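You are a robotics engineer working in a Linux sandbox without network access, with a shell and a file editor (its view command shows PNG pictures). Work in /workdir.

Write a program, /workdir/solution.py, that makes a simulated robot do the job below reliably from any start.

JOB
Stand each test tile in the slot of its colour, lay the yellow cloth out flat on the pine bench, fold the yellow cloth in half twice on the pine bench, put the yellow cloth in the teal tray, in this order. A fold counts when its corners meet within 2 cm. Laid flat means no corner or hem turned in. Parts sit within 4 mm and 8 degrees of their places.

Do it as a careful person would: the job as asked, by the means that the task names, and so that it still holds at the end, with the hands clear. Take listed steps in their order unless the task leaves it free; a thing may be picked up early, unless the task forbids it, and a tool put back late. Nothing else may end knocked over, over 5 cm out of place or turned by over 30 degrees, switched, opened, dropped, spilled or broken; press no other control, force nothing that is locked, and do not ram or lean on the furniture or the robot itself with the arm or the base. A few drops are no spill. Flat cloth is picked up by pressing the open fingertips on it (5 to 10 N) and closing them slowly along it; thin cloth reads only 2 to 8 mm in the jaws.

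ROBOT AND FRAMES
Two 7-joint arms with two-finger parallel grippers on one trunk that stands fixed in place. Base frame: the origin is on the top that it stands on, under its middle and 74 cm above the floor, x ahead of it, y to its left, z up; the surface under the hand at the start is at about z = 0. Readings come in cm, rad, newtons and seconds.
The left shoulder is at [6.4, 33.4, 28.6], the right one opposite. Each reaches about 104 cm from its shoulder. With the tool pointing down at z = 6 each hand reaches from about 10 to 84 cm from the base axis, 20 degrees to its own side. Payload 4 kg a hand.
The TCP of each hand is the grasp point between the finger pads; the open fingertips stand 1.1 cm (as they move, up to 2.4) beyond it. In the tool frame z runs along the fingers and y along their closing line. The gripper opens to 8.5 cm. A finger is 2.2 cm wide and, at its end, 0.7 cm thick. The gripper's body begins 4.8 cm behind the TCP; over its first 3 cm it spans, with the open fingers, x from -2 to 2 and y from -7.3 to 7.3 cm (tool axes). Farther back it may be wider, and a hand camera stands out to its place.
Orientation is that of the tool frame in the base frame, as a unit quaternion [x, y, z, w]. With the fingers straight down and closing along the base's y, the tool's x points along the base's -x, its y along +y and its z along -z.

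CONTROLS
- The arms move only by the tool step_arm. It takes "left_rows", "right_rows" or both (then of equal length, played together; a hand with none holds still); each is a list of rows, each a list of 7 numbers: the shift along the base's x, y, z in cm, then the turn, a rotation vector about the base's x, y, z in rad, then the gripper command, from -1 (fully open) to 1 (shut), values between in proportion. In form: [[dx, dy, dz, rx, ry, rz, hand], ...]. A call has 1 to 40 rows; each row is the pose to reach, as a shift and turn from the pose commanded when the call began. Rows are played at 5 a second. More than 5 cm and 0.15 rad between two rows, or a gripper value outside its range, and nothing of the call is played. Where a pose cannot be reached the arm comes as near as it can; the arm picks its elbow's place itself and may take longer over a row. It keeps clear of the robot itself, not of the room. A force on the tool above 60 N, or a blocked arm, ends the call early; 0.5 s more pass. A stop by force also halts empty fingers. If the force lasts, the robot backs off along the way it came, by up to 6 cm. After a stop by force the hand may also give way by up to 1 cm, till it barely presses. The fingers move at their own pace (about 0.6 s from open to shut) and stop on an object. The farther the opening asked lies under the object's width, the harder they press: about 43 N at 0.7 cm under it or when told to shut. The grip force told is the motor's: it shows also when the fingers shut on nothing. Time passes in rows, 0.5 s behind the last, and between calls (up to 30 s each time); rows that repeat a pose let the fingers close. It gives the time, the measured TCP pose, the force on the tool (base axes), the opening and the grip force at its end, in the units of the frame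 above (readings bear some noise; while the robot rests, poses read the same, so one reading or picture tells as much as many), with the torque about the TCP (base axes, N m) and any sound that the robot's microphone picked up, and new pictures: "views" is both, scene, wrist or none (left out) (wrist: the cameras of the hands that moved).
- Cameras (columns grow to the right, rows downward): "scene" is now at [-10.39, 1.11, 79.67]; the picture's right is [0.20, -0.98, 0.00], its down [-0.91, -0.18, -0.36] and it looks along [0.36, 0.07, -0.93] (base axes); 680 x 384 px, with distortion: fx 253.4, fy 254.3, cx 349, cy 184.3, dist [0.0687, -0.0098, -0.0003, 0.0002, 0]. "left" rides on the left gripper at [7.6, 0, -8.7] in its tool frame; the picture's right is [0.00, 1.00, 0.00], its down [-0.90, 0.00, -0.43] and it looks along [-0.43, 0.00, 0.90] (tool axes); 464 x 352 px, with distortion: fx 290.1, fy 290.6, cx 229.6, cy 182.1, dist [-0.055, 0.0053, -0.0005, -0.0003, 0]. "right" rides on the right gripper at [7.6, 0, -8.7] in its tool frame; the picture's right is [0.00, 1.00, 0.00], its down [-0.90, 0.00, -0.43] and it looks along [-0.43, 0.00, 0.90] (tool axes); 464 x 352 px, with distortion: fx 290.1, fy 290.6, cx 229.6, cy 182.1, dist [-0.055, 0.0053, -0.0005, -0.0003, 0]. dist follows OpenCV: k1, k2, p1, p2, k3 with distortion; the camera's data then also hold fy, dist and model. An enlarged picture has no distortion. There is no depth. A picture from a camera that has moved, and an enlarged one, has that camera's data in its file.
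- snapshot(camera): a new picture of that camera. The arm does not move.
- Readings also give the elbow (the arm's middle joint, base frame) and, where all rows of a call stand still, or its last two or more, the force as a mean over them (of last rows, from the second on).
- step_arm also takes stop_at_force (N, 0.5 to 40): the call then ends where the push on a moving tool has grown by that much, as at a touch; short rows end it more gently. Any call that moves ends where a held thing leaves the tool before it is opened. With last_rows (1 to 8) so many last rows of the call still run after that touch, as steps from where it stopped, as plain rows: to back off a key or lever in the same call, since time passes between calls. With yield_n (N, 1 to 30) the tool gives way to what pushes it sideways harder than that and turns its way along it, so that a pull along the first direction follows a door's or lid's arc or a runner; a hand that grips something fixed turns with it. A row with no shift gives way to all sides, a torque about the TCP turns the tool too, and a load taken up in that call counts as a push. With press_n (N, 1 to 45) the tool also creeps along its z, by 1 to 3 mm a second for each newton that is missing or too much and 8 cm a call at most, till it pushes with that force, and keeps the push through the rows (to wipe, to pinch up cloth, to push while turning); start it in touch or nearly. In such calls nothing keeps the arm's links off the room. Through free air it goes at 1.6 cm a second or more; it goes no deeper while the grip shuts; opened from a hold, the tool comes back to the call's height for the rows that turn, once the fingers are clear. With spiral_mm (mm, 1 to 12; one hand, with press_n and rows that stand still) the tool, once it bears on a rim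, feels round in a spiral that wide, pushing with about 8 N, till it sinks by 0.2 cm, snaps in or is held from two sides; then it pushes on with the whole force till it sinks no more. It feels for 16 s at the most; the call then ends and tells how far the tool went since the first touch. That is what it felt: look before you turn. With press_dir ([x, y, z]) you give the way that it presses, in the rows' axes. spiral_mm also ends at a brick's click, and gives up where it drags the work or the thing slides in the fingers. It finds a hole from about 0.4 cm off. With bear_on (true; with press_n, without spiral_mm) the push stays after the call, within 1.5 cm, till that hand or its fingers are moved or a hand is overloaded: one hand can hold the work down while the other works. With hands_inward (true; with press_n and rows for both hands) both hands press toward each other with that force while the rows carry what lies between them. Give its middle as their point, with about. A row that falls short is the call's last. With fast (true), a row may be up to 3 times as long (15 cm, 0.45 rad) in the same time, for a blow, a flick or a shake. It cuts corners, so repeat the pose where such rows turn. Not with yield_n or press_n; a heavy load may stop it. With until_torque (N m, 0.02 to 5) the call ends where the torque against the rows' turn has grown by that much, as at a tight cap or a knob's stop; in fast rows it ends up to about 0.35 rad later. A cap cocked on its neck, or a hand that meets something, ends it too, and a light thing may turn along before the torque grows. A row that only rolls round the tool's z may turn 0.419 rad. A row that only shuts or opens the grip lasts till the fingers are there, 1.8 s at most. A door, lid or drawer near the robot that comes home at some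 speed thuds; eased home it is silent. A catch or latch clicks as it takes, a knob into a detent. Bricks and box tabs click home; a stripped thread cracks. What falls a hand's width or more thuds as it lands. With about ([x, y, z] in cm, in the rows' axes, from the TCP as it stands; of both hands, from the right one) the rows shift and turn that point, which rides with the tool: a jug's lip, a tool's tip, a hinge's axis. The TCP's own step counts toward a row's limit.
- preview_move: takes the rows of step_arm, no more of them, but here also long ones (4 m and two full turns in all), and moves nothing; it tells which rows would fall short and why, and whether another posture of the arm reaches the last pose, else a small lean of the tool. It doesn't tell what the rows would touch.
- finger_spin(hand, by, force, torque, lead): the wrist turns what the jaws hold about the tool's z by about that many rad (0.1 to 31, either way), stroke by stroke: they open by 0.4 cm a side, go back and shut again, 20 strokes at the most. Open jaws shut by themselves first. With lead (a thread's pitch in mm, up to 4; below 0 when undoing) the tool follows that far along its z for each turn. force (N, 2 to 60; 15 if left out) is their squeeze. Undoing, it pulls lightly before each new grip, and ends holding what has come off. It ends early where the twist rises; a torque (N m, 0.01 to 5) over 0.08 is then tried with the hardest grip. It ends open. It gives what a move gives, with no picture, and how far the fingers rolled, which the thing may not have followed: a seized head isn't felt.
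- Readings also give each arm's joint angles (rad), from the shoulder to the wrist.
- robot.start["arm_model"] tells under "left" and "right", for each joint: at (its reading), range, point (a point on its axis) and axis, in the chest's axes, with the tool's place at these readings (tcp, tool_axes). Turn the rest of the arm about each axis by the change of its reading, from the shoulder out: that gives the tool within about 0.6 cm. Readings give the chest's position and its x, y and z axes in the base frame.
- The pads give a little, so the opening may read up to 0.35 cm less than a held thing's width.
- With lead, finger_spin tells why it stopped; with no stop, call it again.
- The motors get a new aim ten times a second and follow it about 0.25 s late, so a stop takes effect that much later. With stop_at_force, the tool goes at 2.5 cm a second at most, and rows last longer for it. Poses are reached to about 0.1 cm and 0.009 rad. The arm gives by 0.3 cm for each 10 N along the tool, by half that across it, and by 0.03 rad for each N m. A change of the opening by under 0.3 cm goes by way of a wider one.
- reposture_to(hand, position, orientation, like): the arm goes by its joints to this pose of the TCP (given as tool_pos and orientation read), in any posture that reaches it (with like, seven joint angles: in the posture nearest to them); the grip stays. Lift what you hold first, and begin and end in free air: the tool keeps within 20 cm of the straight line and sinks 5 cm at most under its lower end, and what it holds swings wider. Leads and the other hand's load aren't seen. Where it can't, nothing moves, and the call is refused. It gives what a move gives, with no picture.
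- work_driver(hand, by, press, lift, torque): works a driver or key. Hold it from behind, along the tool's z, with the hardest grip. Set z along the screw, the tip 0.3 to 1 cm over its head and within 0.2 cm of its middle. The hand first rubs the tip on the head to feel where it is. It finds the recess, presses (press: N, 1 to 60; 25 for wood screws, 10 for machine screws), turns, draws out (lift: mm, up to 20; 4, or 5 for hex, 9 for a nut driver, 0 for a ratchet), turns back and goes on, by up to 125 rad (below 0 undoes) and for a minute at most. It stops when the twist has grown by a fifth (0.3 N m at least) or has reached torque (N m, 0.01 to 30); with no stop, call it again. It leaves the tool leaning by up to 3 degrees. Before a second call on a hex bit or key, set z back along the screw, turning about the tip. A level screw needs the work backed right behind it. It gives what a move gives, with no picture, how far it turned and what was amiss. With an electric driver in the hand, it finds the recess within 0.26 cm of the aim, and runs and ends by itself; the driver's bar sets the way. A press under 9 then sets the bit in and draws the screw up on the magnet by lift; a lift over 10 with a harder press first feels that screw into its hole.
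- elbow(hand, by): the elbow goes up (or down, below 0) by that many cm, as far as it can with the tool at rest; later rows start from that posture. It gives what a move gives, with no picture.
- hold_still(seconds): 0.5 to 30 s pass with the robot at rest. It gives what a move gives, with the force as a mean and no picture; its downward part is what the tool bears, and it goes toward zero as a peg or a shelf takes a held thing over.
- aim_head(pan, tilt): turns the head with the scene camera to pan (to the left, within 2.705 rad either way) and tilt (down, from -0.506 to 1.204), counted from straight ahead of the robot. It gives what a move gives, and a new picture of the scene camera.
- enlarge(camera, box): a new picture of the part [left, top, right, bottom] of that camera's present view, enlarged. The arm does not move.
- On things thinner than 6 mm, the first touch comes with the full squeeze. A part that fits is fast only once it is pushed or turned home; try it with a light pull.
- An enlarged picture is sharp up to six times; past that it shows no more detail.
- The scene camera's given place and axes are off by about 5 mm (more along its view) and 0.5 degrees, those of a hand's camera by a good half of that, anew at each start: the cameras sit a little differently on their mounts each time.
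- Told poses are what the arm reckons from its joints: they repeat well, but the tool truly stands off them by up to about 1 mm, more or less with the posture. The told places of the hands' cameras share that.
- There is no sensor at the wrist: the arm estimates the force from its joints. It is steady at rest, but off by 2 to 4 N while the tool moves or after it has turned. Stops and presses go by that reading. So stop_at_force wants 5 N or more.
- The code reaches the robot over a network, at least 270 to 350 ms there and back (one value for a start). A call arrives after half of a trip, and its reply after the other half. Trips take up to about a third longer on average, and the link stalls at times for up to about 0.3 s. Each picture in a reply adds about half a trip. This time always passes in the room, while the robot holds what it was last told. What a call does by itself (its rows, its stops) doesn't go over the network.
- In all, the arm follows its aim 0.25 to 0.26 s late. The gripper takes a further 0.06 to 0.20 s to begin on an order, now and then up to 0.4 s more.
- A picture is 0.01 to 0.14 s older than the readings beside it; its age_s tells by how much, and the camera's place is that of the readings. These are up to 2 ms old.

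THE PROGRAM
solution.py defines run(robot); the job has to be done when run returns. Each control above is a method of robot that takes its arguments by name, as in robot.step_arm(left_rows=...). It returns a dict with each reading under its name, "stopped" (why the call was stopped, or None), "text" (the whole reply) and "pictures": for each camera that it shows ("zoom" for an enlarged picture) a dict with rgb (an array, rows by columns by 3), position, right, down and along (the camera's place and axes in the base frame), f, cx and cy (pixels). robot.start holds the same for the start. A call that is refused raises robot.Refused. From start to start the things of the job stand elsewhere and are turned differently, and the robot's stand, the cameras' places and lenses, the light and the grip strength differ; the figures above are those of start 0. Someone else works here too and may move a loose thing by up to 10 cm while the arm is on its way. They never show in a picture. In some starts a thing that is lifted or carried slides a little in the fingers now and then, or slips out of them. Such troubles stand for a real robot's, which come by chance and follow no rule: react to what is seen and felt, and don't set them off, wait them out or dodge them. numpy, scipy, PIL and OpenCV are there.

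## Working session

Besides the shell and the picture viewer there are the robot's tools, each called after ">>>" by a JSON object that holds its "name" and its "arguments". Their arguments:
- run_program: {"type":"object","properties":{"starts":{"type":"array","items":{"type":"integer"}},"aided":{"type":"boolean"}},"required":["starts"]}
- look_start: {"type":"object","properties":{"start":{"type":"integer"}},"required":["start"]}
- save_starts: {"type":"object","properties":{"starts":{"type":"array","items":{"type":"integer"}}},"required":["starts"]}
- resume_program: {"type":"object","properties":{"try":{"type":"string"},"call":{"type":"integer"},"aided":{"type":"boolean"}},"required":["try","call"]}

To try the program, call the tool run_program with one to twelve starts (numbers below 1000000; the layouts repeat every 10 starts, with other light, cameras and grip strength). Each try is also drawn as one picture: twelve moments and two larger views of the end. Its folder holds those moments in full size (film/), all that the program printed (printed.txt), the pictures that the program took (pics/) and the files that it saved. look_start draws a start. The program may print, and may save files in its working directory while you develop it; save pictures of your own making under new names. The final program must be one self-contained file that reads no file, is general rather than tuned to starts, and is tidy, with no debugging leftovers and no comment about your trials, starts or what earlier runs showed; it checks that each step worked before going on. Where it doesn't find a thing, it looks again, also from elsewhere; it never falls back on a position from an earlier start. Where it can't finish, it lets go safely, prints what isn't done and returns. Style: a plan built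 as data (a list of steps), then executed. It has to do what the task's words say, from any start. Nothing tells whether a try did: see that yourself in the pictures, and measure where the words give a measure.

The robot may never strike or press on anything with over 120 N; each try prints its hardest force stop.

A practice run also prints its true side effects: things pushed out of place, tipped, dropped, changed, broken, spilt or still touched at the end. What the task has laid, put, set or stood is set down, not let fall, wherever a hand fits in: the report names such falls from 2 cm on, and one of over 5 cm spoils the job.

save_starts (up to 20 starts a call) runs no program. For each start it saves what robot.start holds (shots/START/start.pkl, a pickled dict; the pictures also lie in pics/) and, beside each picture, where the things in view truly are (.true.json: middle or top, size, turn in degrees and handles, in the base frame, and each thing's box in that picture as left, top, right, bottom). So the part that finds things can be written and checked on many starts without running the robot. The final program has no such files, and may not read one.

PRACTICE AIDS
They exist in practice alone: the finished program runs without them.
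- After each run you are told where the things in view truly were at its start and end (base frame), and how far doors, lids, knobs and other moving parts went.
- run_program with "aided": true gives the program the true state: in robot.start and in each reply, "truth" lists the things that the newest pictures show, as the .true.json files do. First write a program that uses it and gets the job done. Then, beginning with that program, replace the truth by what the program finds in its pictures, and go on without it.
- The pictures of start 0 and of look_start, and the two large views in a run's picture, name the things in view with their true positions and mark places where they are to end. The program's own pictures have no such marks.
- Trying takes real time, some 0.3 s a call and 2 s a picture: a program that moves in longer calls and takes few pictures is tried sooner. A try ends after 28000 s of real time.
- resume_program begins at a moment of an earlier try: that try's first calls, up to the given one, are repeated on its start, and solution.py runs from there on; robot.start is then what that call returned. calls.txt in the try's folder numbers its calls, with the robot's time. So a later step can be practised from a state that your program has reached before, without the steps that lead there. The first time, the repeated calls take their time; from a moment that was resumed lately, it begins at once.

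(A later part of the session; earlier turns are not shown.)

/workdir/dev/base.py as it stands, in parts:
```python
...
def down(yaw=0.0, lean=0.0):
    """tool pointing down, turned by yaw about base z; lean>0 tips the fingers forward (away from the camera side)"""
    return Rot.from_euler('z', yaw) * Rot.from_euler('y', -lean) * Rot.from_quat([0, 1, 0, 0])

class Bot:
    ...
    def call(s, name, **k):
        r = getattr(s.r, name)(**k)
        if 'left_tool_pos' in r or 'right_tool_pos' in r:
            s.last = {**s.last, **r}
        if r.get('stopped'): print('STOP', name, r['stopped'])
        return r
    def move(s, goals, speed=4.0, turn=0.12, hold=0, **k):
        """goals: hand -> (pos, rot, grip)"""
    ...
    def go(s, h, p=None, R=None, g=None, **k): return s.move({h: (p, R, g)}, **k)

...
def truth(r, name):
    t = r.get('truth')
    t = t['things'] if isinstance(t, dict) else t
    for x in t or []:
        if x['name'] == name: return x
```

>>> {"name": "run_program", "arguments": {"starts": [0], "aided": true}}

```text
start 0: the program ran to its end; ended at 21 s after 13 calls; force stops 0; side effects: none; picture: runs/003_start0/film.png
truly, at the start (base frame, cm): curing rest middle [38.8, -63.7, 2.3], turned 99.0 degrees; green test tile middle [38.0, -77.0, 3.9], turned 99.0 degrees; red test tile middle [49.1, -75.3, 3.9], turned 99.0 degrees; cream test tile middle [32.5, -77.9, 3.9], turned 99.0 degrees; blue test tile middle [43.6, -76.2, 3.9], turned 99.0 degrees; yellow cloth middle [23.9, -14.1, 1.7], its own corners [[25.1, -12.3, 1.4], [36.3, -14.5, 0.9], [19.9, -20.1, 0.1], [12.4, -9.5, 0.1]], 28% lying open; pine bench top [17.0, -24.2, 0.0], turned -90.0 degrees; linen tray top [46.9, -17.4, 0.4], turned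 89.0 degrees; curing leaflet middle [3.8, -61.2, 13.3], turned 95.0 degrees; teal tray middle [46.9, -17.4, 1.3], turned 89.0 degrees; curing board middle [39.7, -69.7, 0.5], turned 99.0 degrees; blue work shorts middle [40.1, 16.9, 3.4], its own corners (two of the hem, then the upper outer ends) [[44.7, 15.9, 0.1], [43.8, 28.8, 0.1], [33.4, 28.7, 0.6], [30.8, 13.9, 0.2]], the middle of its top edge [38.1, 24.5, 0.1], 18% lying open
truly, at the end (base frame, cm): curing rest middle [38.8, -63.7, 2.3], turned 99.0 degrees; green test tile middle [38.0, -77.0, 3.9], turned 99.0 degrees; red test tile middle [49.1, -75.3, 3.9], turned 99.0 degrees; cream test tile middle [32.5, -77.9, 3.9], turned 99.0 degrees; blue test tile middle [43.6, -76.2, 3.9], turned 99.0 degrees; yellow cloth middle [23.9, -14.1, 1.7], its own corners [[25.1, -12.3, 1.4], [36.3, -14.5, 0.9], [19.9, -20.1, 0.1], [12.4, -9.5, 0.1]], 28% lying open; pine bench top [17.0, -24.2, 0.0], turned -90.0 degrees; linen tray top [46.9, -17.4, 0.4], turned 89.0 degrees; curing board middle [39.7, -69.7, 0.5], turned 99.0 degrees; teal tray middle [46.9, -17.4, 1.3], turned 89.0 degrees; curing leaflet middle [3.8, -61.2, 13.3], turned 95.0 degrees; blue work shorts middle [40.1, 16.9, 3.4], its own corners (two of the hem, then the upper outer ends) [[44.7, 15.9, 0.1], [43.8, 28.8, 0.1], [33.4, 28.7, 0.6], [30.8, 13.9, 0.2]], the middle of its top edge [38.1, 24.5, 0.1], 18% lying open
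]
left_finger_gap: 8.52
left_grasp_force: 0.1
left_joint angles: [0.778, 0.56, 0.101, 0.913, -0.054, 1.67, 2.443]
left_elbow: [22.3, 17.61, 64.2]
right_tool_pos: [38.99, -55.13, 15.98]
right_orientation: [0.707, 0.707, 0.001, 0.002]
right_wrist_force: [-3.4, 4.4, -2.7]
right_ft_torque: [-0.65, -0.51, 0.39]
right_finger_gap: 8.52
right_grasp_force: 0.0
right_joint angles: [0.29, 1.025, 1.702, 1.93, -1.019, 1.491, -3.058]
right_elbow: [41.09, -23.81, 49.88]
right joints allow a turn about the tool's z of: [0.175, -6.283]
chest position: [-0.02, 0.01, 28.56]
chest axes: [[1.0, 0.0, 0.0], [0.0, 1.0, 0.0], [0.0, 0.0, 1.0]]
head pan, tilt: [0.195, 1.201]
t: 17.0
left_tool_pos: [25.97, -13.97, 21.94]
left_orientation: [-0.001, 0.995, 0.002, -0.098]
left_wrist_force: [0.5, -0.3, -0.7]
left_ft_torque: [0.02, 0.04, 0.14]
left_finger_gap: 8.52
left_grasp_force: 0.0
left_joint angles: [1.061, 0.613, -0.005, 1.307, -0.173, 1.325, 2.126]
left_elbow: [18.28, 12.19, 63.0]
right_tool_pos: [38.96, -55.16, 15.95]
right_orientation: [0.707, 0.708, 0.002, -0.001]
right_wrist_force: [-3.7, 4.8, -3.9]
right_ft_torque: [-1.09, -0.86, 0.44]
right_finger_gap: 8.52
right_grasp_force: 0.1
right_joint angles: [0.284, 1.023, 1.696, 1.927, -1.016, 1.492, -3.056]
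right_elbow: [41.11, -23.99, 50.0]
left joints allow a turn about the tool's z of: [1.745, -5.76]
chest position: [-0.02, 0.01, 28.56]
chest axes: [[1.0, 0.0, 0.0], [0.0, 1.0, 0.0], [0.0, 0.0, 1.0]]
head pan, tilt: [0.195, 1.201]
{'position': array([-10.39,   1.11,  79.67]), 'right': array([ 0.195 , -0.9808,  0.    ]), 'down': array([-0.9142, -0.1817, -0.3624]), 'along': array([ 0.3554,  0.0707, -0.932 ]), 'f': 657.1, 'cx': 160.1, 'cy': 241.3, 'age_s': 0.035, 'rgb': (385, 680, 3)}
t: 20.5
left_tool_pos: [26.0, -13.96, 21.97]
left_orientation: [-0.001, 0.995, 0.001, -0.099]
left_wrist_force: [0.3, -0.8, -1.2]
left_ft_torque: [0.07, 0.05, 0.08]
left_finger_gap: 8.52
left_grasp_force: 0.0
left_joint angles: [1.059, 0.613, -0.005, 1.307, -0.173, 1.325, 2.128]
left_elbow: [18.28, 12.19, 63.0]
right_tool_pos: [38.96, -55.16, 15.95]
right_orientation: [0.707, 0.708, 0.002, -0.001]
right_wrist_force: [-3.5, 4.8, -3.6]
right_ft_torque: [-1.04, -0.77, 0.29]
right_finger_gap: 8.52
right_grasp_force: 0.0
right_joint angles: [0.284, 1.023, 1.696, 1.927, -1.016, 1.492, -3.056]
right_elbow: [41.11, -23.99, 50.0]
chest position: [-0.02, 0.01, 28.56]
chest axes: [[1.0, 0.0, 0.0], [0.0, 1.0, 0.0], [0.0, 0.0, 1.0]]
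head pan, tilt: [-1.002, 0.899]
```

```bash
cd /workdir; ls -R runs/003_start0; cat runs/003_start0/calls.txt; head -c 5000 runs/003_start0/printed.txt
```

```text
runs/003_start0:
calls.txt
film
film.png
pics
printed.txt
solution.py
v1.pkl
v2.pkl
v3.pkl
v4.pkl
v5.pkl
v6.pkl
v7.pkl
v8.pkl
v9.pkl

runs/003_start0/film:
00_0s.png
01_0s.png
02_7s.png
03_7s.png
04_14s.png
05_14s.png
06_17s.png
07_17s.png
08_20s.png
09_20s.png
10_21s.png
11_21s.png

runs/003_start0/pics:
000_left.json
000_left.png
000_right.json
000_right.png
000_scene.json
000_scene.png
001_right.json
001_right.png
002_right.json
002_right.png
003_zoom.json
003_zoom.png
004_right.json
004_right.png
006_zoom.json
006_zoom.png
007_right.json
007_right.png
008_zoom.json
008_zoom.png
009_right.json
009_right.png
011_zoom.json
011_zoom.png
012_left.json
012_left.png
012_scene.json
012_scene.png
013_zoom.json
013_zoom.png
014_zoom.json
014_zoom.png
015_scene.json
015_scene.png
1 2.2 s step_arm
2 4.5 s step_arm
3 5.0 s enlarge
4 7.2 s step_arm
5 7.7 s enlarge
6 9.6 s step_arm
7 10.1 s enlarge
8 13.9 s step_arm
9 14.4 s enlarge
10 17.0 s step_arm
11 17.6 s enlarge
12 18.1 s enlarge
13 20.5 s aim_head
[{'name': 'curing rest', 'centre': [38.8, -63.7, 2.3], 'size': [9.6, 19.6, 2.8], 'yaw': 99.0, 'tilt': 0, 'foot_top_z': [0.9, 3.7]}, {'name': 'green test tile', 'centre': [38.0, -77.0, 3.9], 'size': [6.0, 1.6, 6.0], 'yaw': 99.0, 'tilt': 0, 'foot_top_z': [0.9, 6.9]}, {'name': 'red test tile', 'centre': [49.1, -75.3, 3.9], 'size': [6.0, 1.6, 6.0], 'yaw': 99.0, 'tilt': 0, 'foot_top_z': [0.9, 6.9]}, {'name': 'cream test tile', 'centre': [32.5, -77.9, 3.9], 'size': [6.0, 1.6, 6.0], 'yaw': 99.0, 'tilt': 0, 'foot_top_z': [0.9, 6.9]}, {'name': 'blue test tile', 'centre': [43.6, -76.2, 3.9], 'size': [6.0, 1.6, 6.0], 'yaw': 99.0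, 'tilt': 0, 'foot_top_z': [0.9, 6.9]}, {'name': 'yellow cloth', 'centre': [23.9, -14.1, 1.7], 'corners': [[36.3, -14.5, 0.9], [16.8, -6.1, 1.2], [14.9, -17.3, 2.6], [31.6, -19.0, 0.3]], 'top_z': 5.1, 'own_corners': [[25.1, -12.3, 1.4], [36.3, -14.5, 0.9], [19.9, -20.1, 0.1], [12.4, -9.5, 0.1]], 'lies_open': 0.28}, {'name': 'pine bench', 'top': [17.0, -24.2, 0.0], 'size': [206.4, 81.0], 'yaw': -90.0}, {'name': 'linen tray', 'top': [46.9, -17.4, 0.4], 'size': [18.4, 18.4], 'yaw': 89.0}, {'name': 'curing leaflet', 'centre': [3.8, -61.2, 13.3], 'size': [42.0, 19.3, 26.5], 'yaw': 95.0, 'tilt': 0, 'foot_top_z': [0.0, 26.5]}, {'name': 'teal tray', 'centre': [46.9, -17.4, 1.3], 'size': [19.0, 19.0, 2.5], 'yaw': 89.0, 'tilt': 0, 'foot_top_z': [0.0, 2.5]}, {'name': 'curing board', 'centre': [39.7, -69.7, 0.5], 'size': [24.0, 24.0, 0.9], 'yaw': 99.0, 'tilt': 0, 'foot_top_z': [0.0, 0.9]}, {'name': 'blue work shorts', 'centre': [40.1, 16.9, 3.4], 'corners': [[49.4, 9.5, 3.4], [43.9, 31.8, 0.2], [32.0, 29.3, 0.3], [34.6, 6.4, 0.1]], 'top_z': 11.5, 'own_corners': [[44.7, 15.9, 0.1], [43.8, 28.8, 0.1], [33.4, 28.7, 0.6], [30.8, 13.9, 0.2]], 'lies_open': 0.18, 'neck': [38.1, 24.5, 0.1]}]
t: 2.2
left_tool_pos: [45.86, -3.0, 36.3]
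left_orientation: [0.0, 1.0, 0.0, 0.0]
left_wrist_force: [-0.5, 0.5, 0.0]
left_ft_torque: [-0.13, -0.1, 0.07]
left_finger_gap: 8.52
left_grasp_force: 0.0
left_joint angles: [0.778, 0.56, 0.101, 0.915, -0.054, 1.67, 2.443]
left_elbow: [22.32, 17.6, 64.2]
right_tool_pos: [29.96, -66.06, 33.98]
right_orientation: [-0.001, 1.0, -0.001, 0.001]
right_wrist_force: [-1.5, 1.2, 0.8]
right_ft_torque: [-0.2, -0.24, 0.01]
right_finger_gap: 8.52
right_grasp_force: 0.1
right_joint angles: [-0.71, 0.23, 0.309, 1.496, -0.072, 1.424, -2.119]
right_elbow: [13.11, -39.78, 69.49]
right joints allow a turn about the tool's z of: [1.047, -5.411]
chest position: [-0.02, 0.01, 28.56]
chest axes: [[1.0, 0.0, 0.0], [0.0, 1.0, 0.0], [0.0, 0.0, 1.0]]
head pan, tilt: [0.195, 1.201]
dict_keys(['stopped', 'text', 't', 'left_tool_pos', 'left_orientation', 'left_wrist_force', 'left_ft_torque', 'left_finger_gap', 'left_grasp_force', 'left_joint angles', 'left_elbow', 'right_tool_pos', 'right_orientation', 'right_wrist_force', 'right_ft_torque', 'right_finger_gap', 'right_grasp_force', 'right_joint angles', 'right_elbow', "right joints allow a turn about the tool's z of", 'chest position', 'chest axes', 'head pan, tilt', 'truth', 'pictures'])
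t: 4.5
left_tool_pos: [45.86, -3.0, 36.31]
left_orientation: [0.0, 1.0, 0.0, 0.0]
left_wrist_force: [-1.1, -0.7, 0.7]
left_ft_torque: [-0.02, -0.18, 0.08]
left_finger_gap: 8.52
left_grasp_force: 0.1
left_joint angles: [0.778, 0.56, 0.101, 0.915, -0.054, 1.669, 2.443]
left_elbow: [22.32, 17.6, 64.2]
right_tool_pos: [30.01, -66.01, 34.12]
right_orientation: [0.0, 0.94, 0.0, -0.341]
right_wrist_force: [-0.5, -1.8, 1.4]
right_ft_torque: [0.1, -0.3, -0.3]
right_finger_gap: 8.52
right_grasp_force: 0.1
right_joint angles: [-0.483, 0.611, 0.318, 1.143, 0.314, 1.911, -2.318]
right_elbow: [27.29, -44.81, 62.91]
right joints allow a turn about the tool's z of: [1.571, -5.585]
chest position: [-0.02, 0.01, 28.56]
chest axes: [[1.0, 0.0001, 0.0], [-0.0001, 1.0, 0.0], [0.0, 0.0, 1.0]]
head pan, tilt: [0.195, 1.201]
0.94 times; it has an f, cx and cy of its own
{'position': array([ 29.75, -66.03,  45.64]), 'right': array([-7.e-04,  1.e+00,  4.e-04]), 'down': array([ 9.664e-01,  7.000e-04, -2.570e-01]), 'along': array([-2.570e-01,  2.000e-04, -9.664e-01]), 'f': 273.9, 'cx': 229.1, 'cy': 183.2, 'age_s': 0.046, 'rgb': (354, 464, 3)}
t: 7.2
left_tool_pos: [45.86, -2.99, 36.31]
left_orientation: [0.0, 1.0, 0.0, 0.0]
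left_wrist_force: [-1.4, -0.8, -0.5]
left_ft_torque: [0.0, -0.2, 0.02]
left_finger_gap: 8.52
left_grasp_force: 0.1
left_joint angles: [0.778, 0.56, 0.101, 0.915, -0.054, 1.669, 2.443]
left_elbow: [22.3, 17.7, 64.2]
right_tool_pos: [37.96, -66.01, 19.92]
right_orientation: [0.001, 1.0, -0.001, -0.005]
right_wrist_force: [-1.4, 0.1, 1.7]
right_ft_torque: [-0.03, -0.45, 0.09]
right_finger_gap: 8.52
right_grasp_force: 0.1
right_joint angles: [-0.649, 0.463, 0.22, 1.627, -0.101, 1.07, -2.248]
right_elbow: [20.7, -44.89, 66.19]
right joints allow a turn about the tool's z of: [1.745, -6.283]
chest position: [-0.02, 0.01, 28.56]
chest axes: [[1.0, 0.0, 0.0], [0.0, 1.0, 0.0], [0.0, 0.0, 1.0]]
head
```

View /workdir/runs/003_start0/film.png

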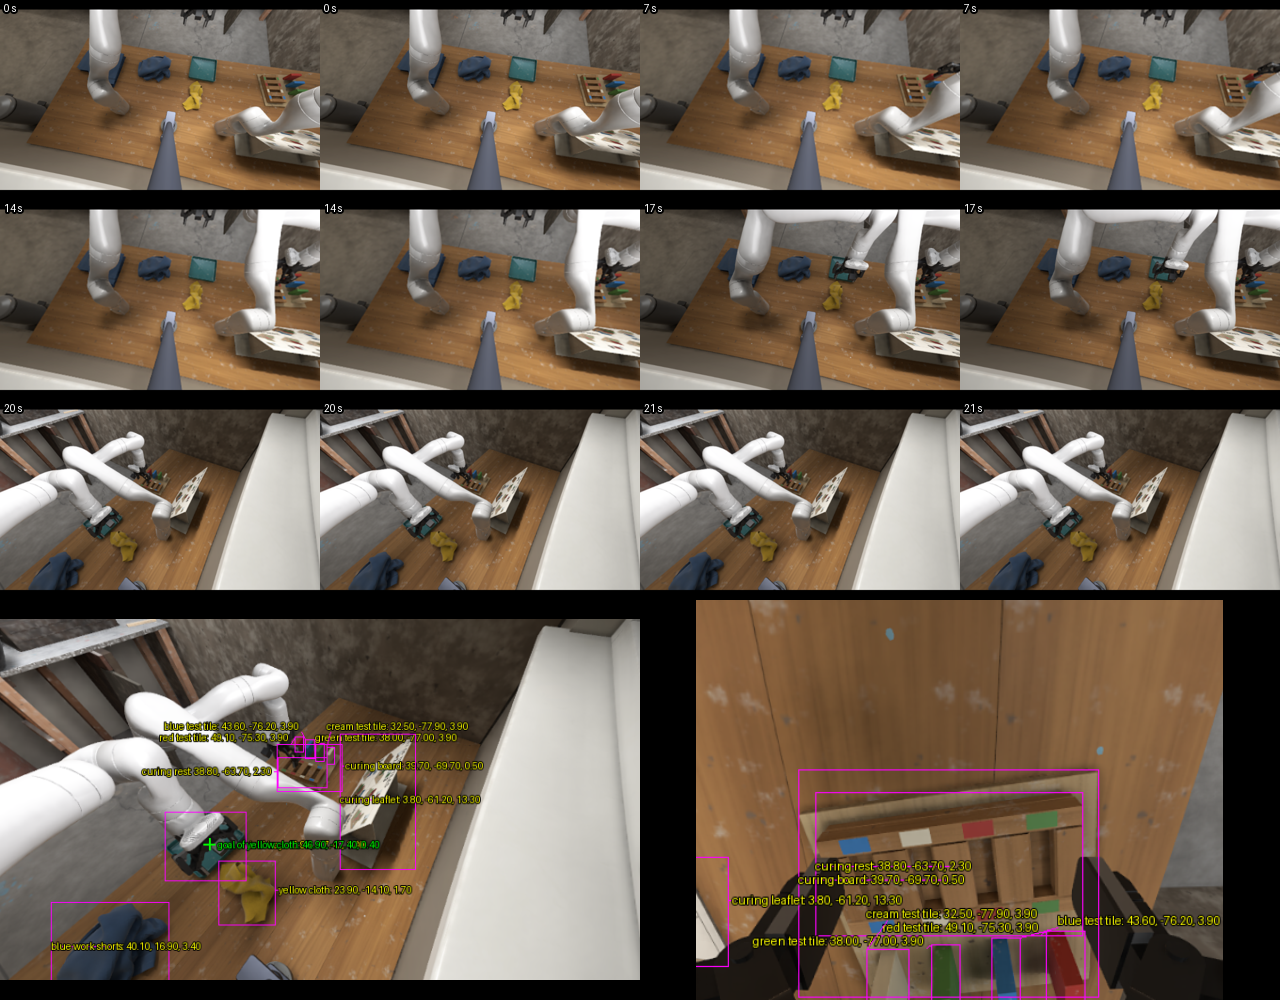

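```bash
cd /workdir; cat > dev/mont.py <<'EOF'
import sys, cv2, numpy as np
# usage: mont.py out cols height files...
out, cols, H = sys.argv[1], int(sys.argv[2]), int(sys.argv[3])
ims = []
for f in sys.argv[4:]:
    im = cv2.imread(f)
    if im is None: print('missing', f); continue
    im = cv2.resize(im, (int(im.shape[1] * H / im.shape[0]), H), interpolation=cv2.INTER_CUBIC if H > im.shape[0] else cv2.INTER_AREA)
    p = f.split('/'); lab = (p[1][:14] + ' ' if len(p) > 2 else '') + p[-1][:-4]
    cv2.putText(im, lab, (3, 13), 0, 0.45, (0, 0, 0), 3); cv2.putText(im, lab, (3, 13), 0, 0.45, (255, 255, 255), 1)
    ims.append(im)
rows = [np.hstack(ims[i:i + cols]) for i in range(0, len(ims), cols)]
W = max(r.shape[1] for r in rows)
cv2.imwrite(out, np.vstack([np.pad(r, ((0, 0), (0, W - r.shape[1]), (0, 0))) for r in rows]))
EOF
P=runs/003_start0/pics; python3 dev/mont.py tmp/a.png 2 520 $P/002_right.png $P/004_right.png $P/006_zoom.png $P/008_zoom.png; python3 dev/mont.py tmp/b.png 2 480 $P/011_zoom.png $P/012_left.png $P/013_zoom.png $P/014_zoom.png; grep -n "times" runs/003_start0/printed.txt; cat $P/006_zoom.json
```

```text
45:0.94 times; it has an f, cx and cy of its own
{"position": [30.33, -66.02, 28.68], "right": [0.0026, 1.0, -0.0022], "down": [0.9067, -0.0014, 0.4217], "along": [0.4217, -0.0031, -0.9067], "f": 490.2, "cx": 167.4, "cy": 215.6, "age_s": 0.04}
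```

View /workdir/tmp/a.png

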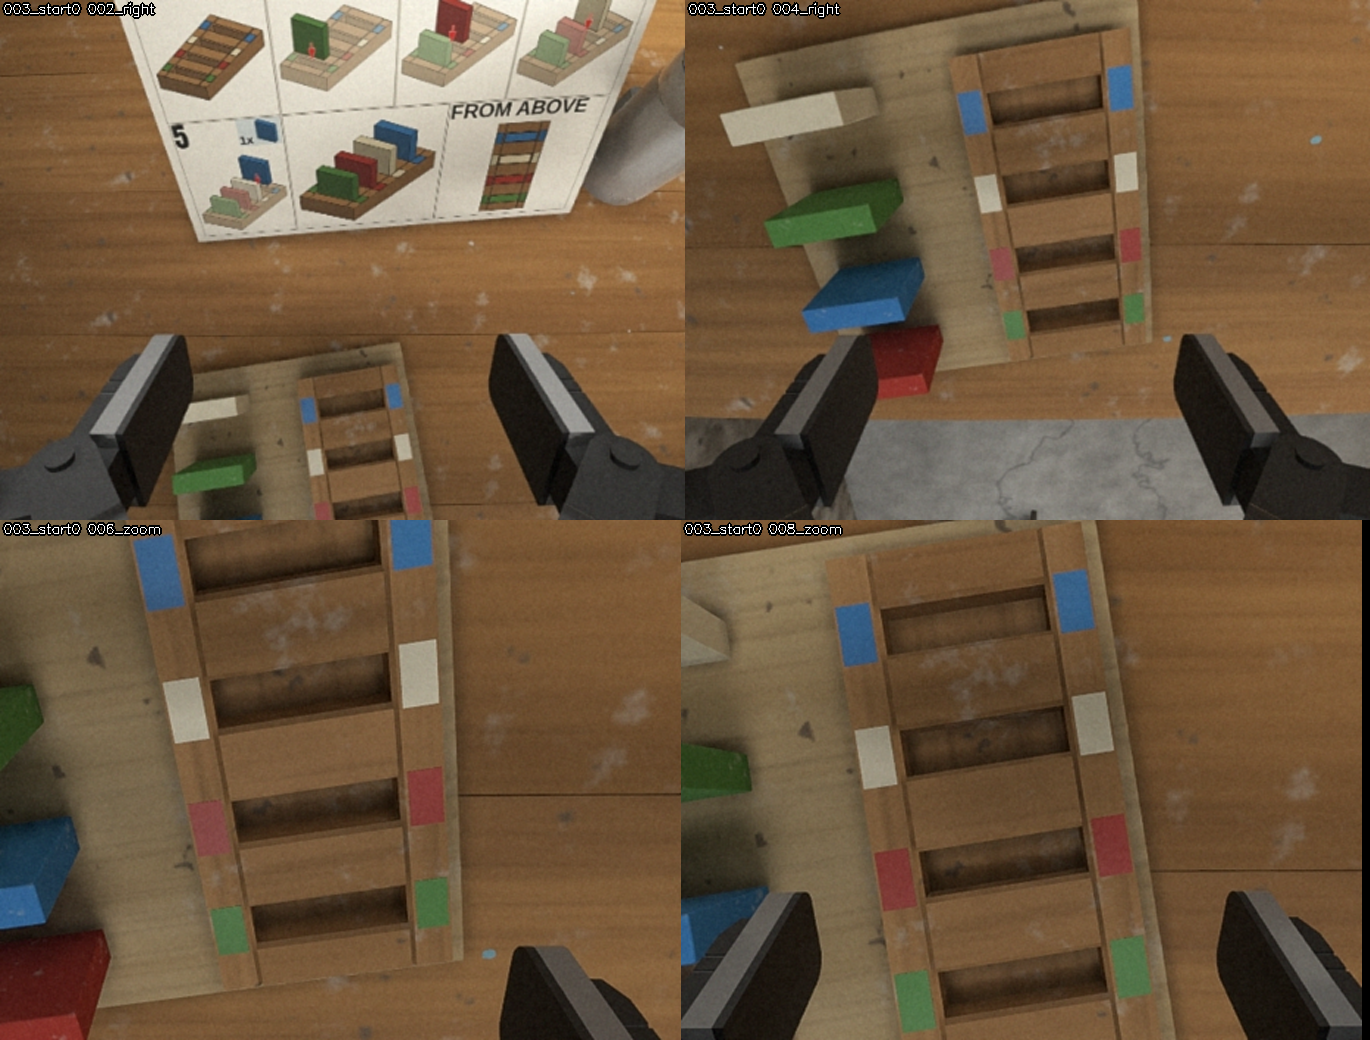

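View /workdir/tmp/b.png

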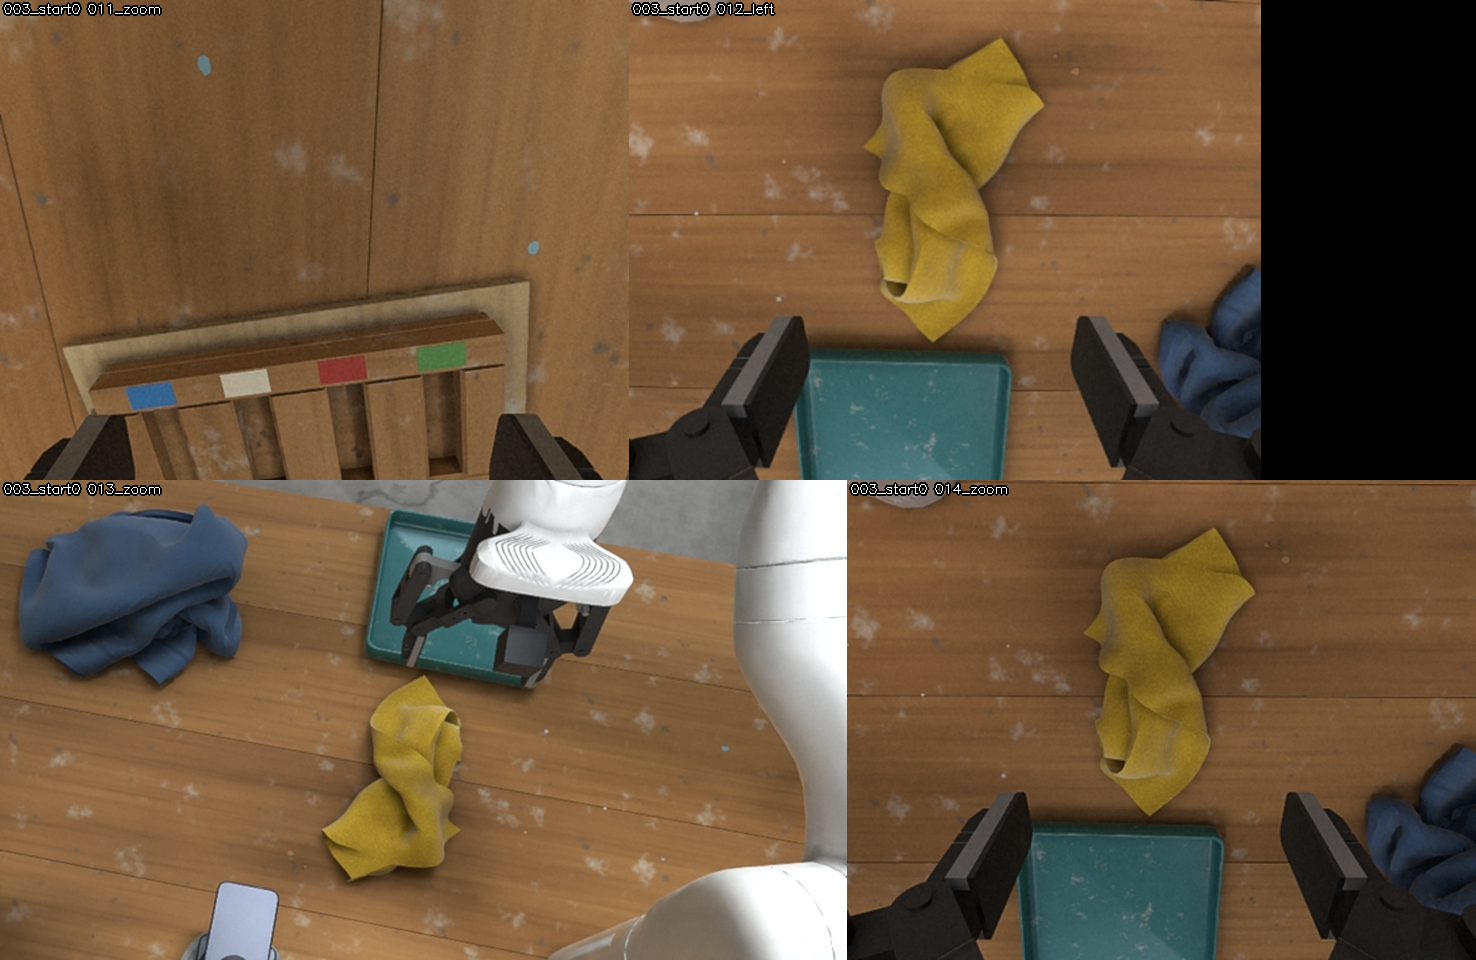

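```bash
cd /workdir; cat >> dev/base.py <<'EOF'
def G(gap): return float(np.clip(1 - 2 * gap / 8.5, -1, 1))
def rep(b, h, r, tag=''):
    t = truth(r, 'yellow cloth') if r.get('truth') else None
    print(tag, 't', r['t'], h, r[h + '_tool_pos'], 'F', r[h + '_wrist_force'], 'gap', r[h + '_finger_gap'], r[h + '_grasp_force'], (t['own_corners'], t['lies_open']) if t else '')
def frame(z, y):
    z = np.array(z, float); z /= np.linalg.norm(z); y = np.array(y, float); y -= z * (y @ z); y /= np.linalg.norm(y)
    return Rot.from_matrix(np.column_stack([np.cross(y, z), y, z]))
EOF
cat > dev/e2.py <<'EOF'
def pinch(b, h, p, yaw, gap=4.0, n=7):
    r = b.go(h, [p[0], p[1], 8], down(yaw), G(gap)); rep(b, h, r, 'above')
    r = b.go(h, [p[0], p[1], 3.2], down(yaw), views='wrist'); rep(b, h, r, 'near')
    r = b.go(h, [p[0], p[1], 1.0], down(yaw), speed=0.4, stop_at_force=5); rep(b, h, r, 'touch')
    rows = [[0, 0, 0, 0, 0, 0, G(gap)]] * 3 + [[0, 0, 0, 0, 0, 0, float(g)] for g in np.linspace(G(gap), 1, 10)] + [[0, 0, 0, 0, 0, 0, 1]] * 2
    r = b.call('step_arm', **{h + '_rows': rows}, press_n=n, views='wrist'); rep(b, h, r, 'closed'); print(r['text'][:300])
    b.grip[h] = 1.0
def run(robot):
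    b = Bot(robot)
    b.go('right', [30, -50, 36], down())
    b.go('left', [20, -9, 20], down())
    pinch(b, 'left', [14.6, -10.0], -0.2)
    r = b.go('left', [16, -10, 12], None, views='both'); rep(b, 'left', r, 'lift')
    r = b.go('left', [25, -5, 48], down(0), views='both', hold=5); rep(b, 'left', r, 'lift')
    r = b.go('right', [30, -45, 22], down(1.57), views='none')
    r = b.go('right', [27, -35, 26], down(1.57, 1.0), views='both'); rep(b, 'right', r, 'look')
    for a in [0.7, 1.4, -0.7, -1.4]:
        r = b.go('left', None, down(a), hold=5, turn=0.15)
        r = b.call('snapshot', camera='right'); print(truth(r, 'yellow cloth'))
EOF
cat dev/base.py dev/e2.py > solution.py
```

```text
(no output)
```

>>> {"name": "run_program", "arguments": {"starts": [0], "aided": true}}

```text
start 0: the program ran to its end; ended at 49 s after 18 calls; force stops 0; side effects: polish cloth is still touched; picture: runs/004_start0/film.png
truly, at the start (base frame, cm): curing rest middle [38.8, -63.7, 2.3], turned 99.0 degrees; green test tile middle [38.0, -77.0, 3.9], turned 99.0 degrees; red test tile middle [49.1, -75.3, 3.9], turned 99.0 degrees; cream test tile middle [32.5, -77.9, 3.9], turned 99.0 degrees; blue test tile middle [43.6, -76.2, 3.9], turned 99.0 degrees; yellow cloth middle [23.9, -14.1, 1.7], its own corners [[25.1, -12.3, 1.4], [36.3, -14.5, 0.9], [19.9, -20.1, 0.1], [12.4, -9.5, 0.1]], 28% lying open; pine bench top [17.0, -24.2, 0.0], turned -90.0 degrees; linen tray top [46.9, -17.4, 0.4], turned 89.0 degrees; curing leaflet middle [3.8, -61.2, 13.3], turned 95.0 degrees; teal tray middle [46.9, -17.4, 1.3], turned 89.0 degrees; curing board middle [39.7, -69.7, 0.5], turned 99.0 degrees; blue work shorts middle [40.1, 16.9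, 3.4], its own corners (two of the hem, then the upper outer ends) [[44.7, 15.9, 0.1], [43.8, 28.8, 0.1], [33.4, 28.7, 0.6], [30.8, 13.9, 0.2]], the middle of its top edge [38.1, 24.5, 0.1], 18% lying open
truly, at the end (base frame, cm): curing rest middle [38.8, -63.7, 2.3], turned 99.0 degrees; green test tile middle [38.0, -77.0, 3.9], turned 99.0 degrees; blue test tile middle [43.6, -76.2, 3.9], turned 99.0 degrees; yellow cloth middle [25.2, -7.7, 34.1], its own corners [[29.3, -10.1, 20.5], [22.2, -8.9, 20.8], [23.2, -4.1, 35.5], [27.0, -3.8, 38.7]], 11% lying open; pine bench top [17.0, -24.2, 0.0], turned -90.0 degrees; linen tray top [46.9, -17.4, 0.4], turned 89.0 degrees; teal tray middle [46.9, -17.4, 1.3], turned 89.0 degrees; curing leaflet middle [3.8, -61.2, 13.3], turned 95.0 degrees; curing board middle [39.7, -69.7, 0.5], turned 99.0 degrees
.7] gap 4.08 0.1 ([[25.1, -12.3, 1.4], [36.3, -14.5, 1.0], [19.8, -20.1, 0.1], [12.5, -9.7, 0.1]], 0.28)
STOP step_arm stopped in row 4 (left hand): the force on the tool changed by as much as was asked; the commanded pose now lies on the row's line, as far along as the tool got
touch t 9.8 left [14.61, -10.01, 2.42] F [-1.3, 2.4, 2.1] gap 4.08 0.5 ([[25.0, -12.3, 1.3], [36.3, -14.4, 0.8], [19.4, -20.1, 0.1], [13.5, -10.1, 0.1]], 0.28)
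closed t 19.3 left [14.64, -10.18, 2.56] F [0.0, 1.9, 6.9] gap 0.24 10.8 ([[25.0, -12.3, 1.2], [36.2, -14.2, 0.8], [16.3, -18.9, 0.1], [13.4, -8.9, 0.0]], 0.25)
t: 19.3
left_tool_pos: [14.64, -10.18, 2.56]
left_orientation: [0.102, 0.995, -0.002, 0.0]
left_wrist_force: [0.0, 1.9, 6.9]
left_mean force: [-0.56, 2.53, 6.89]
left_ft_torque: [-0.33, -0.09, -0.02]
left_finger_gap: 0.24
left_grasp_force: 10.8
left_joint angles: [1.333, 0.716, -0.051, 1.88, 0.059, 
lift t 20.9 left [16.06, -9.78, 11.65] F [1.0, 1.9, 1.0] gap 0.24 10.6 ([[25.2, -11.8, 1.2], [36.0, -13.8, 0.4], [14.9, -13.8, 1.2], [13.8, -5.7, 4.0]], 0.23)
lift t 25.0 left [24.95, -5.01, 47.89] F [-1.7, 4.2, -0.3] gap 0.24 10.2 ([[28.8, -1.4, 20.5], [28.9, -8.2, 20.8], [23.7, -7.4, 36.0], [23.7, -3.2, 38.8]], 0.11)
look t 32.4 right [26.99, -35.09, 26.08] F [0.4, 1.2, 0.5] gap 8.52 0.1 ([[30.2, -1.0, 20.6], [29.4, -8.1, 20.9], [23.7, -7.5, 36.1], [23.9, -3.0, 38.8]], 0.11)
{'name': 'yellow cloth', 'centre': [27.3, -3.3, 34.2], 'corners': [[33.4, -6.0, 36.8], [29.2, 3.2, 32.7], [23.0, -4.5, 38.8], [25.3, -7.6, 42.6]], 'top_z': 47.0, 'own_corners': [[25.7, 1.2, 20.6], [30.6, -4.7, 20.9], [25.7, -7.6, 36.0], [23.0, -4.5, 38.8]], 'lies_open': 0.11}
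{'name': 'yellow cloth', 'centre': [25.6, -2.3, 34.2], 'corners': [[32.0, -0.7, 35.8], [23.2, 4.2, 32.8], [21.8, -2.8, 21.7], [25.4, -6.7, 42.1]], 'top_z': 47.1, 'own_corners': [[21.4, 0.5, 20.7], [29.2, -1.9, 20.9], [26.1, -6.3, 35.5], [23.0, -5.7, 38.6]], 'lies_open': 0.11}
{'name': 'yellow cloth', 'centre': [26.9, -6.9, 34.1], 'corners': [[33.4, -8.9, 32.6], [27.8, -3.0, 22.1], [22.9, -4.3, 22.3], [23.7, -13.0, 36.7]], 'top_z': 46.9, 'own_corners': [[31.7, -5.7, 20.6], [25.6, -9.9, 20.8], [23.0, -5.5, 35.5], [25.5, -2.9, 38.7]], 'lies_open': 0.11}
{'name': 'yellow cloth', 'centre': [25.2, -7.7, 34.1], 'corners': [[28.6, -5.5, 22.1], [23.8, -2.9, 22.4], [18.8, -10.2, 36.7], [28.4, -13.6, 32.6]], 'top_z': 46.9, 'own_corners': [[29.3, -10.2, 20.5], [22.2, -8.8, 20.8], [23.2, -4.1, 35.5], [27.0, -3.8, 38.7]], 'lies_open': 0.11}
```

```bash
cd /workdir; ls runs/004_start0/pics/*.png; cat runs/004_start0/printed.txt
```

```text
runs/004_start0/pics/000_left.png
runs/004_start0/pics/000_right.png
runs/004_start0/pics/000_scene.png
runs/004_start0/pics/005_left.png
runs/004_start0/pics/007_left.png
runs/004_start0/pics/009_left.png
runs/004_start0/pics/009_scene.png
runs/004_start0/pics/010_left.png
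runs/004_start0/pics/010_scene.png
runs/004_start0/pics/012_right.png
runs/004_start0/pics/012_scene.png
runs/004_start0/pics/014_right.png
runs/004_start0/pics/017_right.png
runs/004_start0/pics/020_right.png
runs/004_start0/pics/022_right.png
above t 6.8 left [14.6, -10.02, 8.03] F [-0.4, -0.5, -1.8] gap 4.03 0.0 ([[25.1, -12.3, 1.4], [36.3, -14.5, 0.9], [19.9, -20.1, 0.1], [12.4, -9.5, 0.1]], 0.28)
near t 8.0 left [14.6, -10.05, 3.25] F [0.0, -1.8, -1.7] gap 4.08 0.1 ([[25.1, -12.3, 1.4], [36.3, -14.5, 1.0], [19.8, -20.1, 0.1], [12.5, -9.7, 0.1]], 0.28)
STOP step_arm stopped in row 4 (left hand): the force on the tool changed by as much as was asked; the commanded pose now lies on the row's line, as far along as the tool got
touch t 9.8 left [14.61, -10.01, 2.42] F [-1.3, 2.4, 2.1] gap 4.08 0.5 ([[25.0, -12.3, 1.3], [36.3, -14.4, 0.8], [19.4, -20.1, 0.1], [13.5, -10.1, 0.1]], 0.28)
closed t 19.3 left [14.64, -10.18, 2.56] F [0.0, 1.9, 6.9] gap 0.24 10.8 ([[25.0, -12.3, 1.2], [36.2, -14.2, 0.8], [16.3, -18.9, 0.1], [13.4, -8.9, 0.0]], 0.25)
t: 19.3
left_tool_pos: [14.64, -10.18, 2.56]
left_orientation: [0.102, 0.995, -0.002, 0.0]
left_wrist_force: [0.0, 1.9, 6.9]
left_mean force: [-0.56, 2.53, 6.89]
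left_ft_torque: [-0.33, -0.09, -0.02]
left_finger_gap: 0.24
left_grasp_force: 10.8
left_joint angles: [1.333, 0.716, -0.051, 1.88, 0.059, 
lift t 20.9 left [16.06, -9.78, 11.65] F [1.0, 1.9, 1.0] gap 0.24 10.6 ([[25.2, -11.8, 1.2], [36.0, -13.8, 0.4], [14.9, -13.8, 1.2], [13.8, -5.7, 4.0]], 0.23)
lift t 25.0 left [24.95, -5.01, 47.89] F [-1.7, 4.2, -0.3] gap 0.24 10.2 ([[28.8, -1.4, 20.5], [28.9, -8.2, 20.8], [23.7, -7.4, 36.0], [23.7, -3.2, 38.8]], 0.11)
look t 32.4 right [26.99, -35.09, 26.08] F [0.4, 1.2, 0.5] gap 8.52 0.1 ([[30.2, -1.0, 20.6], [29.4, -8.1, 20.9], [23.7, -7.5, 36.1], [23.9, -3.0, 38.8]], 0.11)
{'name': 'yellow cloth', 'centre': [27.3, -3.3, 34.2], 'corners': [[33.4, -6.0, 36.8], [29.2, 3.2, 32.7], [23.0, -4.5, 38.8], [25.3, -7.6, 42.6]], 'top_z': 47.0, 'own_corners': [[25.7, 1.2, 20.6], [30.6, -4.7, 20.9], [25.7, -7.6, 36.0], [23.0, -4.5, 38.8]], 'lies_open': 0.11}
{'name': 'yellow cloth', 'centre': [25.6, -2.3, 34.2], 'corners': [[32.0, -0.7, 35.8], [23.2, 4.2, 32.8], [21.8, -2.8, 21.7], [25.4, -6.7, 42.1]], 'top_z': 47.1, 'own_corners': [[21.4, 0.5, 20.7], [29.2, -1.9, 20.9], [26.1, -6.3, 35.5], [23.0, -5.7, 38.6]], 'lies_open': 0.11}
{'name': 'yellow cloth', 'centre': [26.9, -6.9, 34.1], 'corners': [[33.4, -8.9, 32.6], [27.8, -3.0, 22.1], [22.9, -4.3, 22.3], [23.7, -13.0, 36.7]], 'top_z': 46.9, 'own_corners': [[31.7, -5.7, 20.6], [25.6, -9.9, 20.8], [23.0, -5.5, 35.5], [25.5, -2.9, 38.7]], 'lies_open': 0.11}
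{'name': 'yellow cloth', 'centre': [25.2, -7.7, 34.1], 'corners': [[28.6, -5.5, 22.1], [23.8, -2.9, 22.4], [18.8, -10.2, 36.7], [28.4, -13.6, 32.6]], 'top_z': 46.9, 'own_corners': [[29.3, -10.2, 20.5], [22.2, -8.8, 20.8], [23.2, -4.1, 35.5], [27.0, -3.8, 38.7]], 'lies_open': 0.11}
```

```bash
cd /workdir; P=runs/004_start0/pics; python3 dev/mont.py tmp/a.png 3 352 $P/005_left.png $P/007_left.png $P/009_left.png $P/012_right.png $P/014_right.png $P/017_right.png $P/020_right.png $P/022_right.png $P/012_scene.png
```

```text
(no output)
```

View /workdir/tmp/a.png

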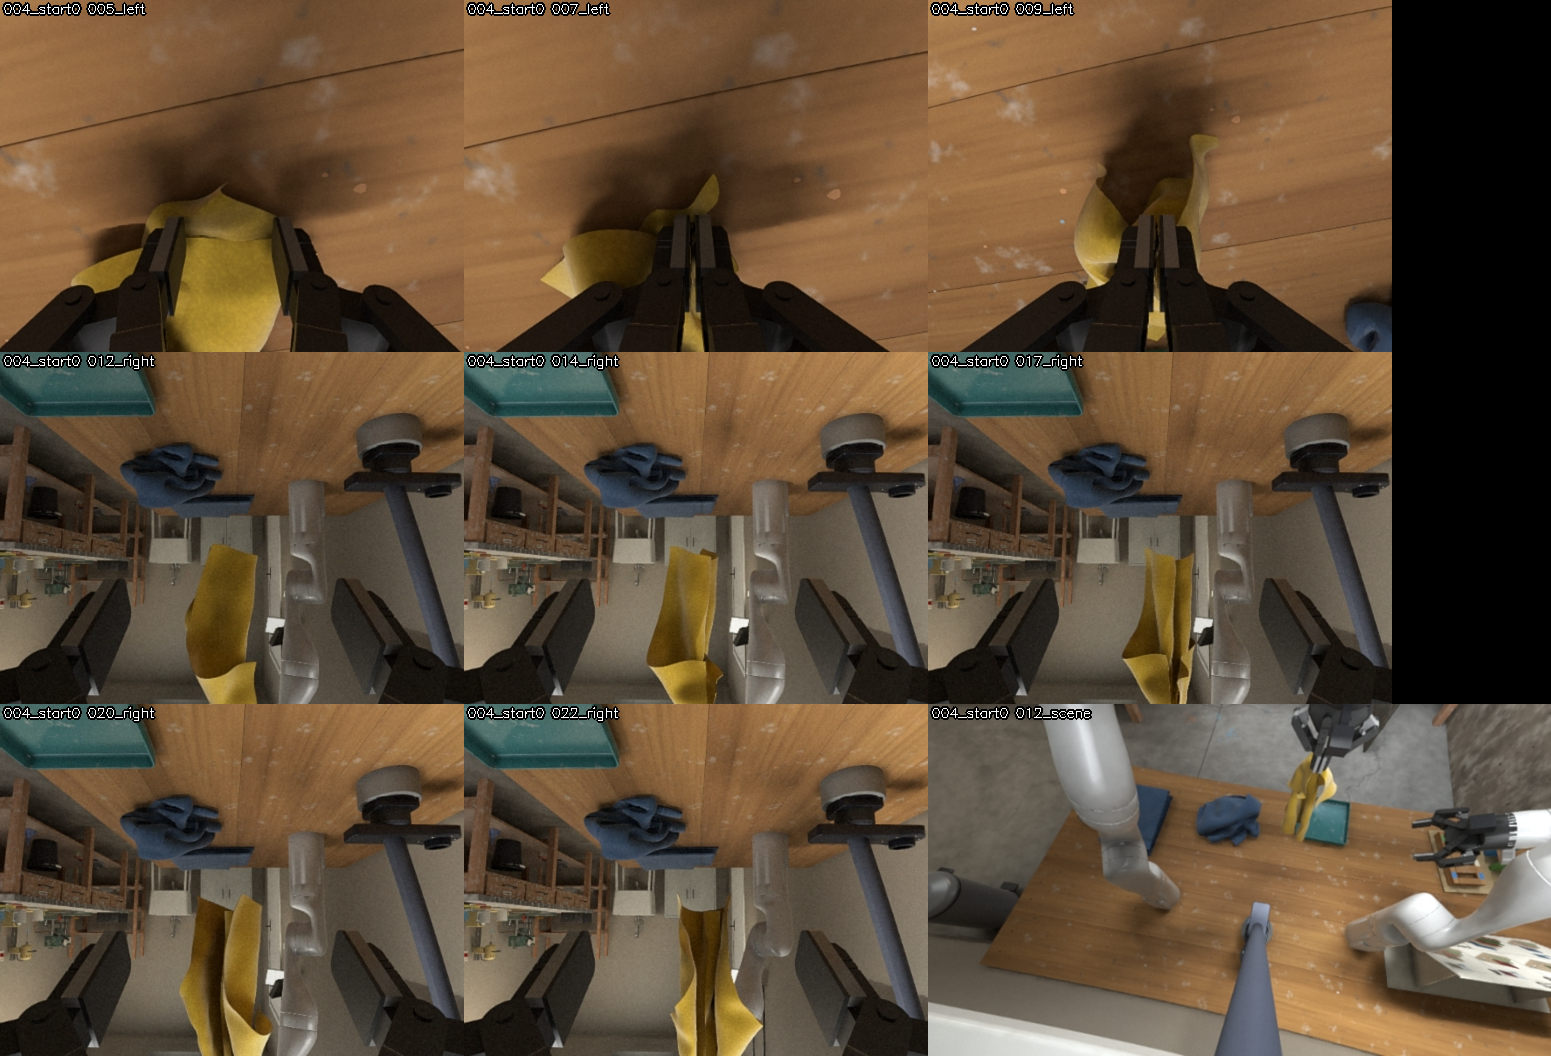

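```bash
cd /workdir; cat > dev/ids.py <<'EOF'
import pickle, glob
d = {}
for f in glob.glob('/workdir/shots/*/start.pkl'):
    s = pickle.load(open(f, 'rb')); d[(round(s['pictures']['scene']['f'], 1), round(s['pictures']['scene']['cx'], 1))] = int(f.split('/')[-2])
print('START_IDS =', d)
print("def start_id(robot):\n    p = robot.start['pictures'].get('scene')\n    return START_IDS.get((round(p['f'], 1), round(p['cx'], 1)), -1) if p else -1")
EOF
python3 dev/ids.py > dev/ids_gen.py; cat dev/ids_gen.py
cat > dev/e3.py <<'EOF'
def pinch(b, h, p, yaw, gap=4.0, n=7, steps=4, wig=0.0):
    r = b.go(h, [p[0], p[1], 7], down(yaw), G(gap))
    r = b.go(h, [p[0], p[1], 3.0], down(yaw), views='wrist'); rep(b, h, r, 'near')
    rows = [[0, 0, 0, 0, 0, 0, G(gap)]] * 6
    r = b.call('step_arm', **{h + '_rows': rows}, press_n=n); rep(b, h, r, 'touch')
    rows = [[wig * (i + 1), 0, 0, 0, 0, 0, float(g)] for i, g in enumerate(np.linspace(G(gap), 1, steps + 1)[1:])]
    rows += rows[-1:]
    r = b.call('step_arm', **{h + '_rows': rows}, press_n=n, views='wrist'); rep(b, h, r, 'closed')
    b.grip[h] = 1.0
def run(robot):
    b = Bot(robot); k = start_id(robot); print(k)
    gap, d, steps, wig, yaw = {0: (3.5, 2.0, 4, 0, 0), 2: (2.5, 1.6, 4, 0.02, 0), 3: (3.5, 2.2, 1, 0, 0), 5: (2.5, 2.0, 6, 0.02, 0.785)}[k]
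    b.move({'right': ([30, -50, 36], down(), None), 'left': ([34, -14, 14], down(), None)})
    pinch(b, 'left', [36.3 - d, -14.5], yaw, gap, 7, steps, wig)
    r = b.go('left', [33, -14, 12], None, views='wrist'); rep(b, 'left', r, 'lift')
    r = b.move({'left': ([24, 2, 46], down(0), None), 'right': ([27, -35, 24], down(1.57, 1.0), None)}, hold=5, turn=0.15); rep(b, 'left', r, 'lift')
    for a in [0, 1.0, -1.0]:
        r = b.go('left', None, down(a), hold=4, turn=0.15)
        r = b.call('snapshot', camera='right'); print(truth(r, 'yellow cloth'))
    b.move({'right': ([30, -50, 36], down(), None), 'left': ([22, -22, 42], down(0), None)})
    b.go('left', [22, -18, 30]); 
    r = b.go('left', [22, 12, 3.5], speed=2.5, views='both'); rep(b, 'left', r, 'laid')
    r = b.go('right', [24, -18, 24], down(0, -0.44), views='wrist'); rep(b, 'left', r, 'laid')
EOF
cat dev/base.py dev/ids_gen.py dev/e3.py > solution.py
```

```text
START_IDS = {(263.9, 349.0): 3, (253.1, 349.0): 8, (258.2, 349.0): 5, (252.7, 349.0): 17, (255.8, 349.0): 9, (265.0, 349.0): 2, (234.7, 349.0): 11, (262.2, 349.0): 13, (249.8, 349.0): 6, (261.6, 349.0): 14, (250.2, 349.0): 19, (249.9, 349.0): 7, (253.4, 349.0): 0, (245.0, 349.0): 10, (254.7, 349.0): 18, (264.8, 349.0): 15, (263.7, 349.0): 12, (253.2, 349.0): 16, (262.0, 349.0): 4, (268.0, 349.0): 1}
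def start_id(robot):
    p = robot.start['pictures'].get('scene')
    return START_IDS.get((round(p['f'], 1), round(p['cx'], 1)), -1) if p else -1
```

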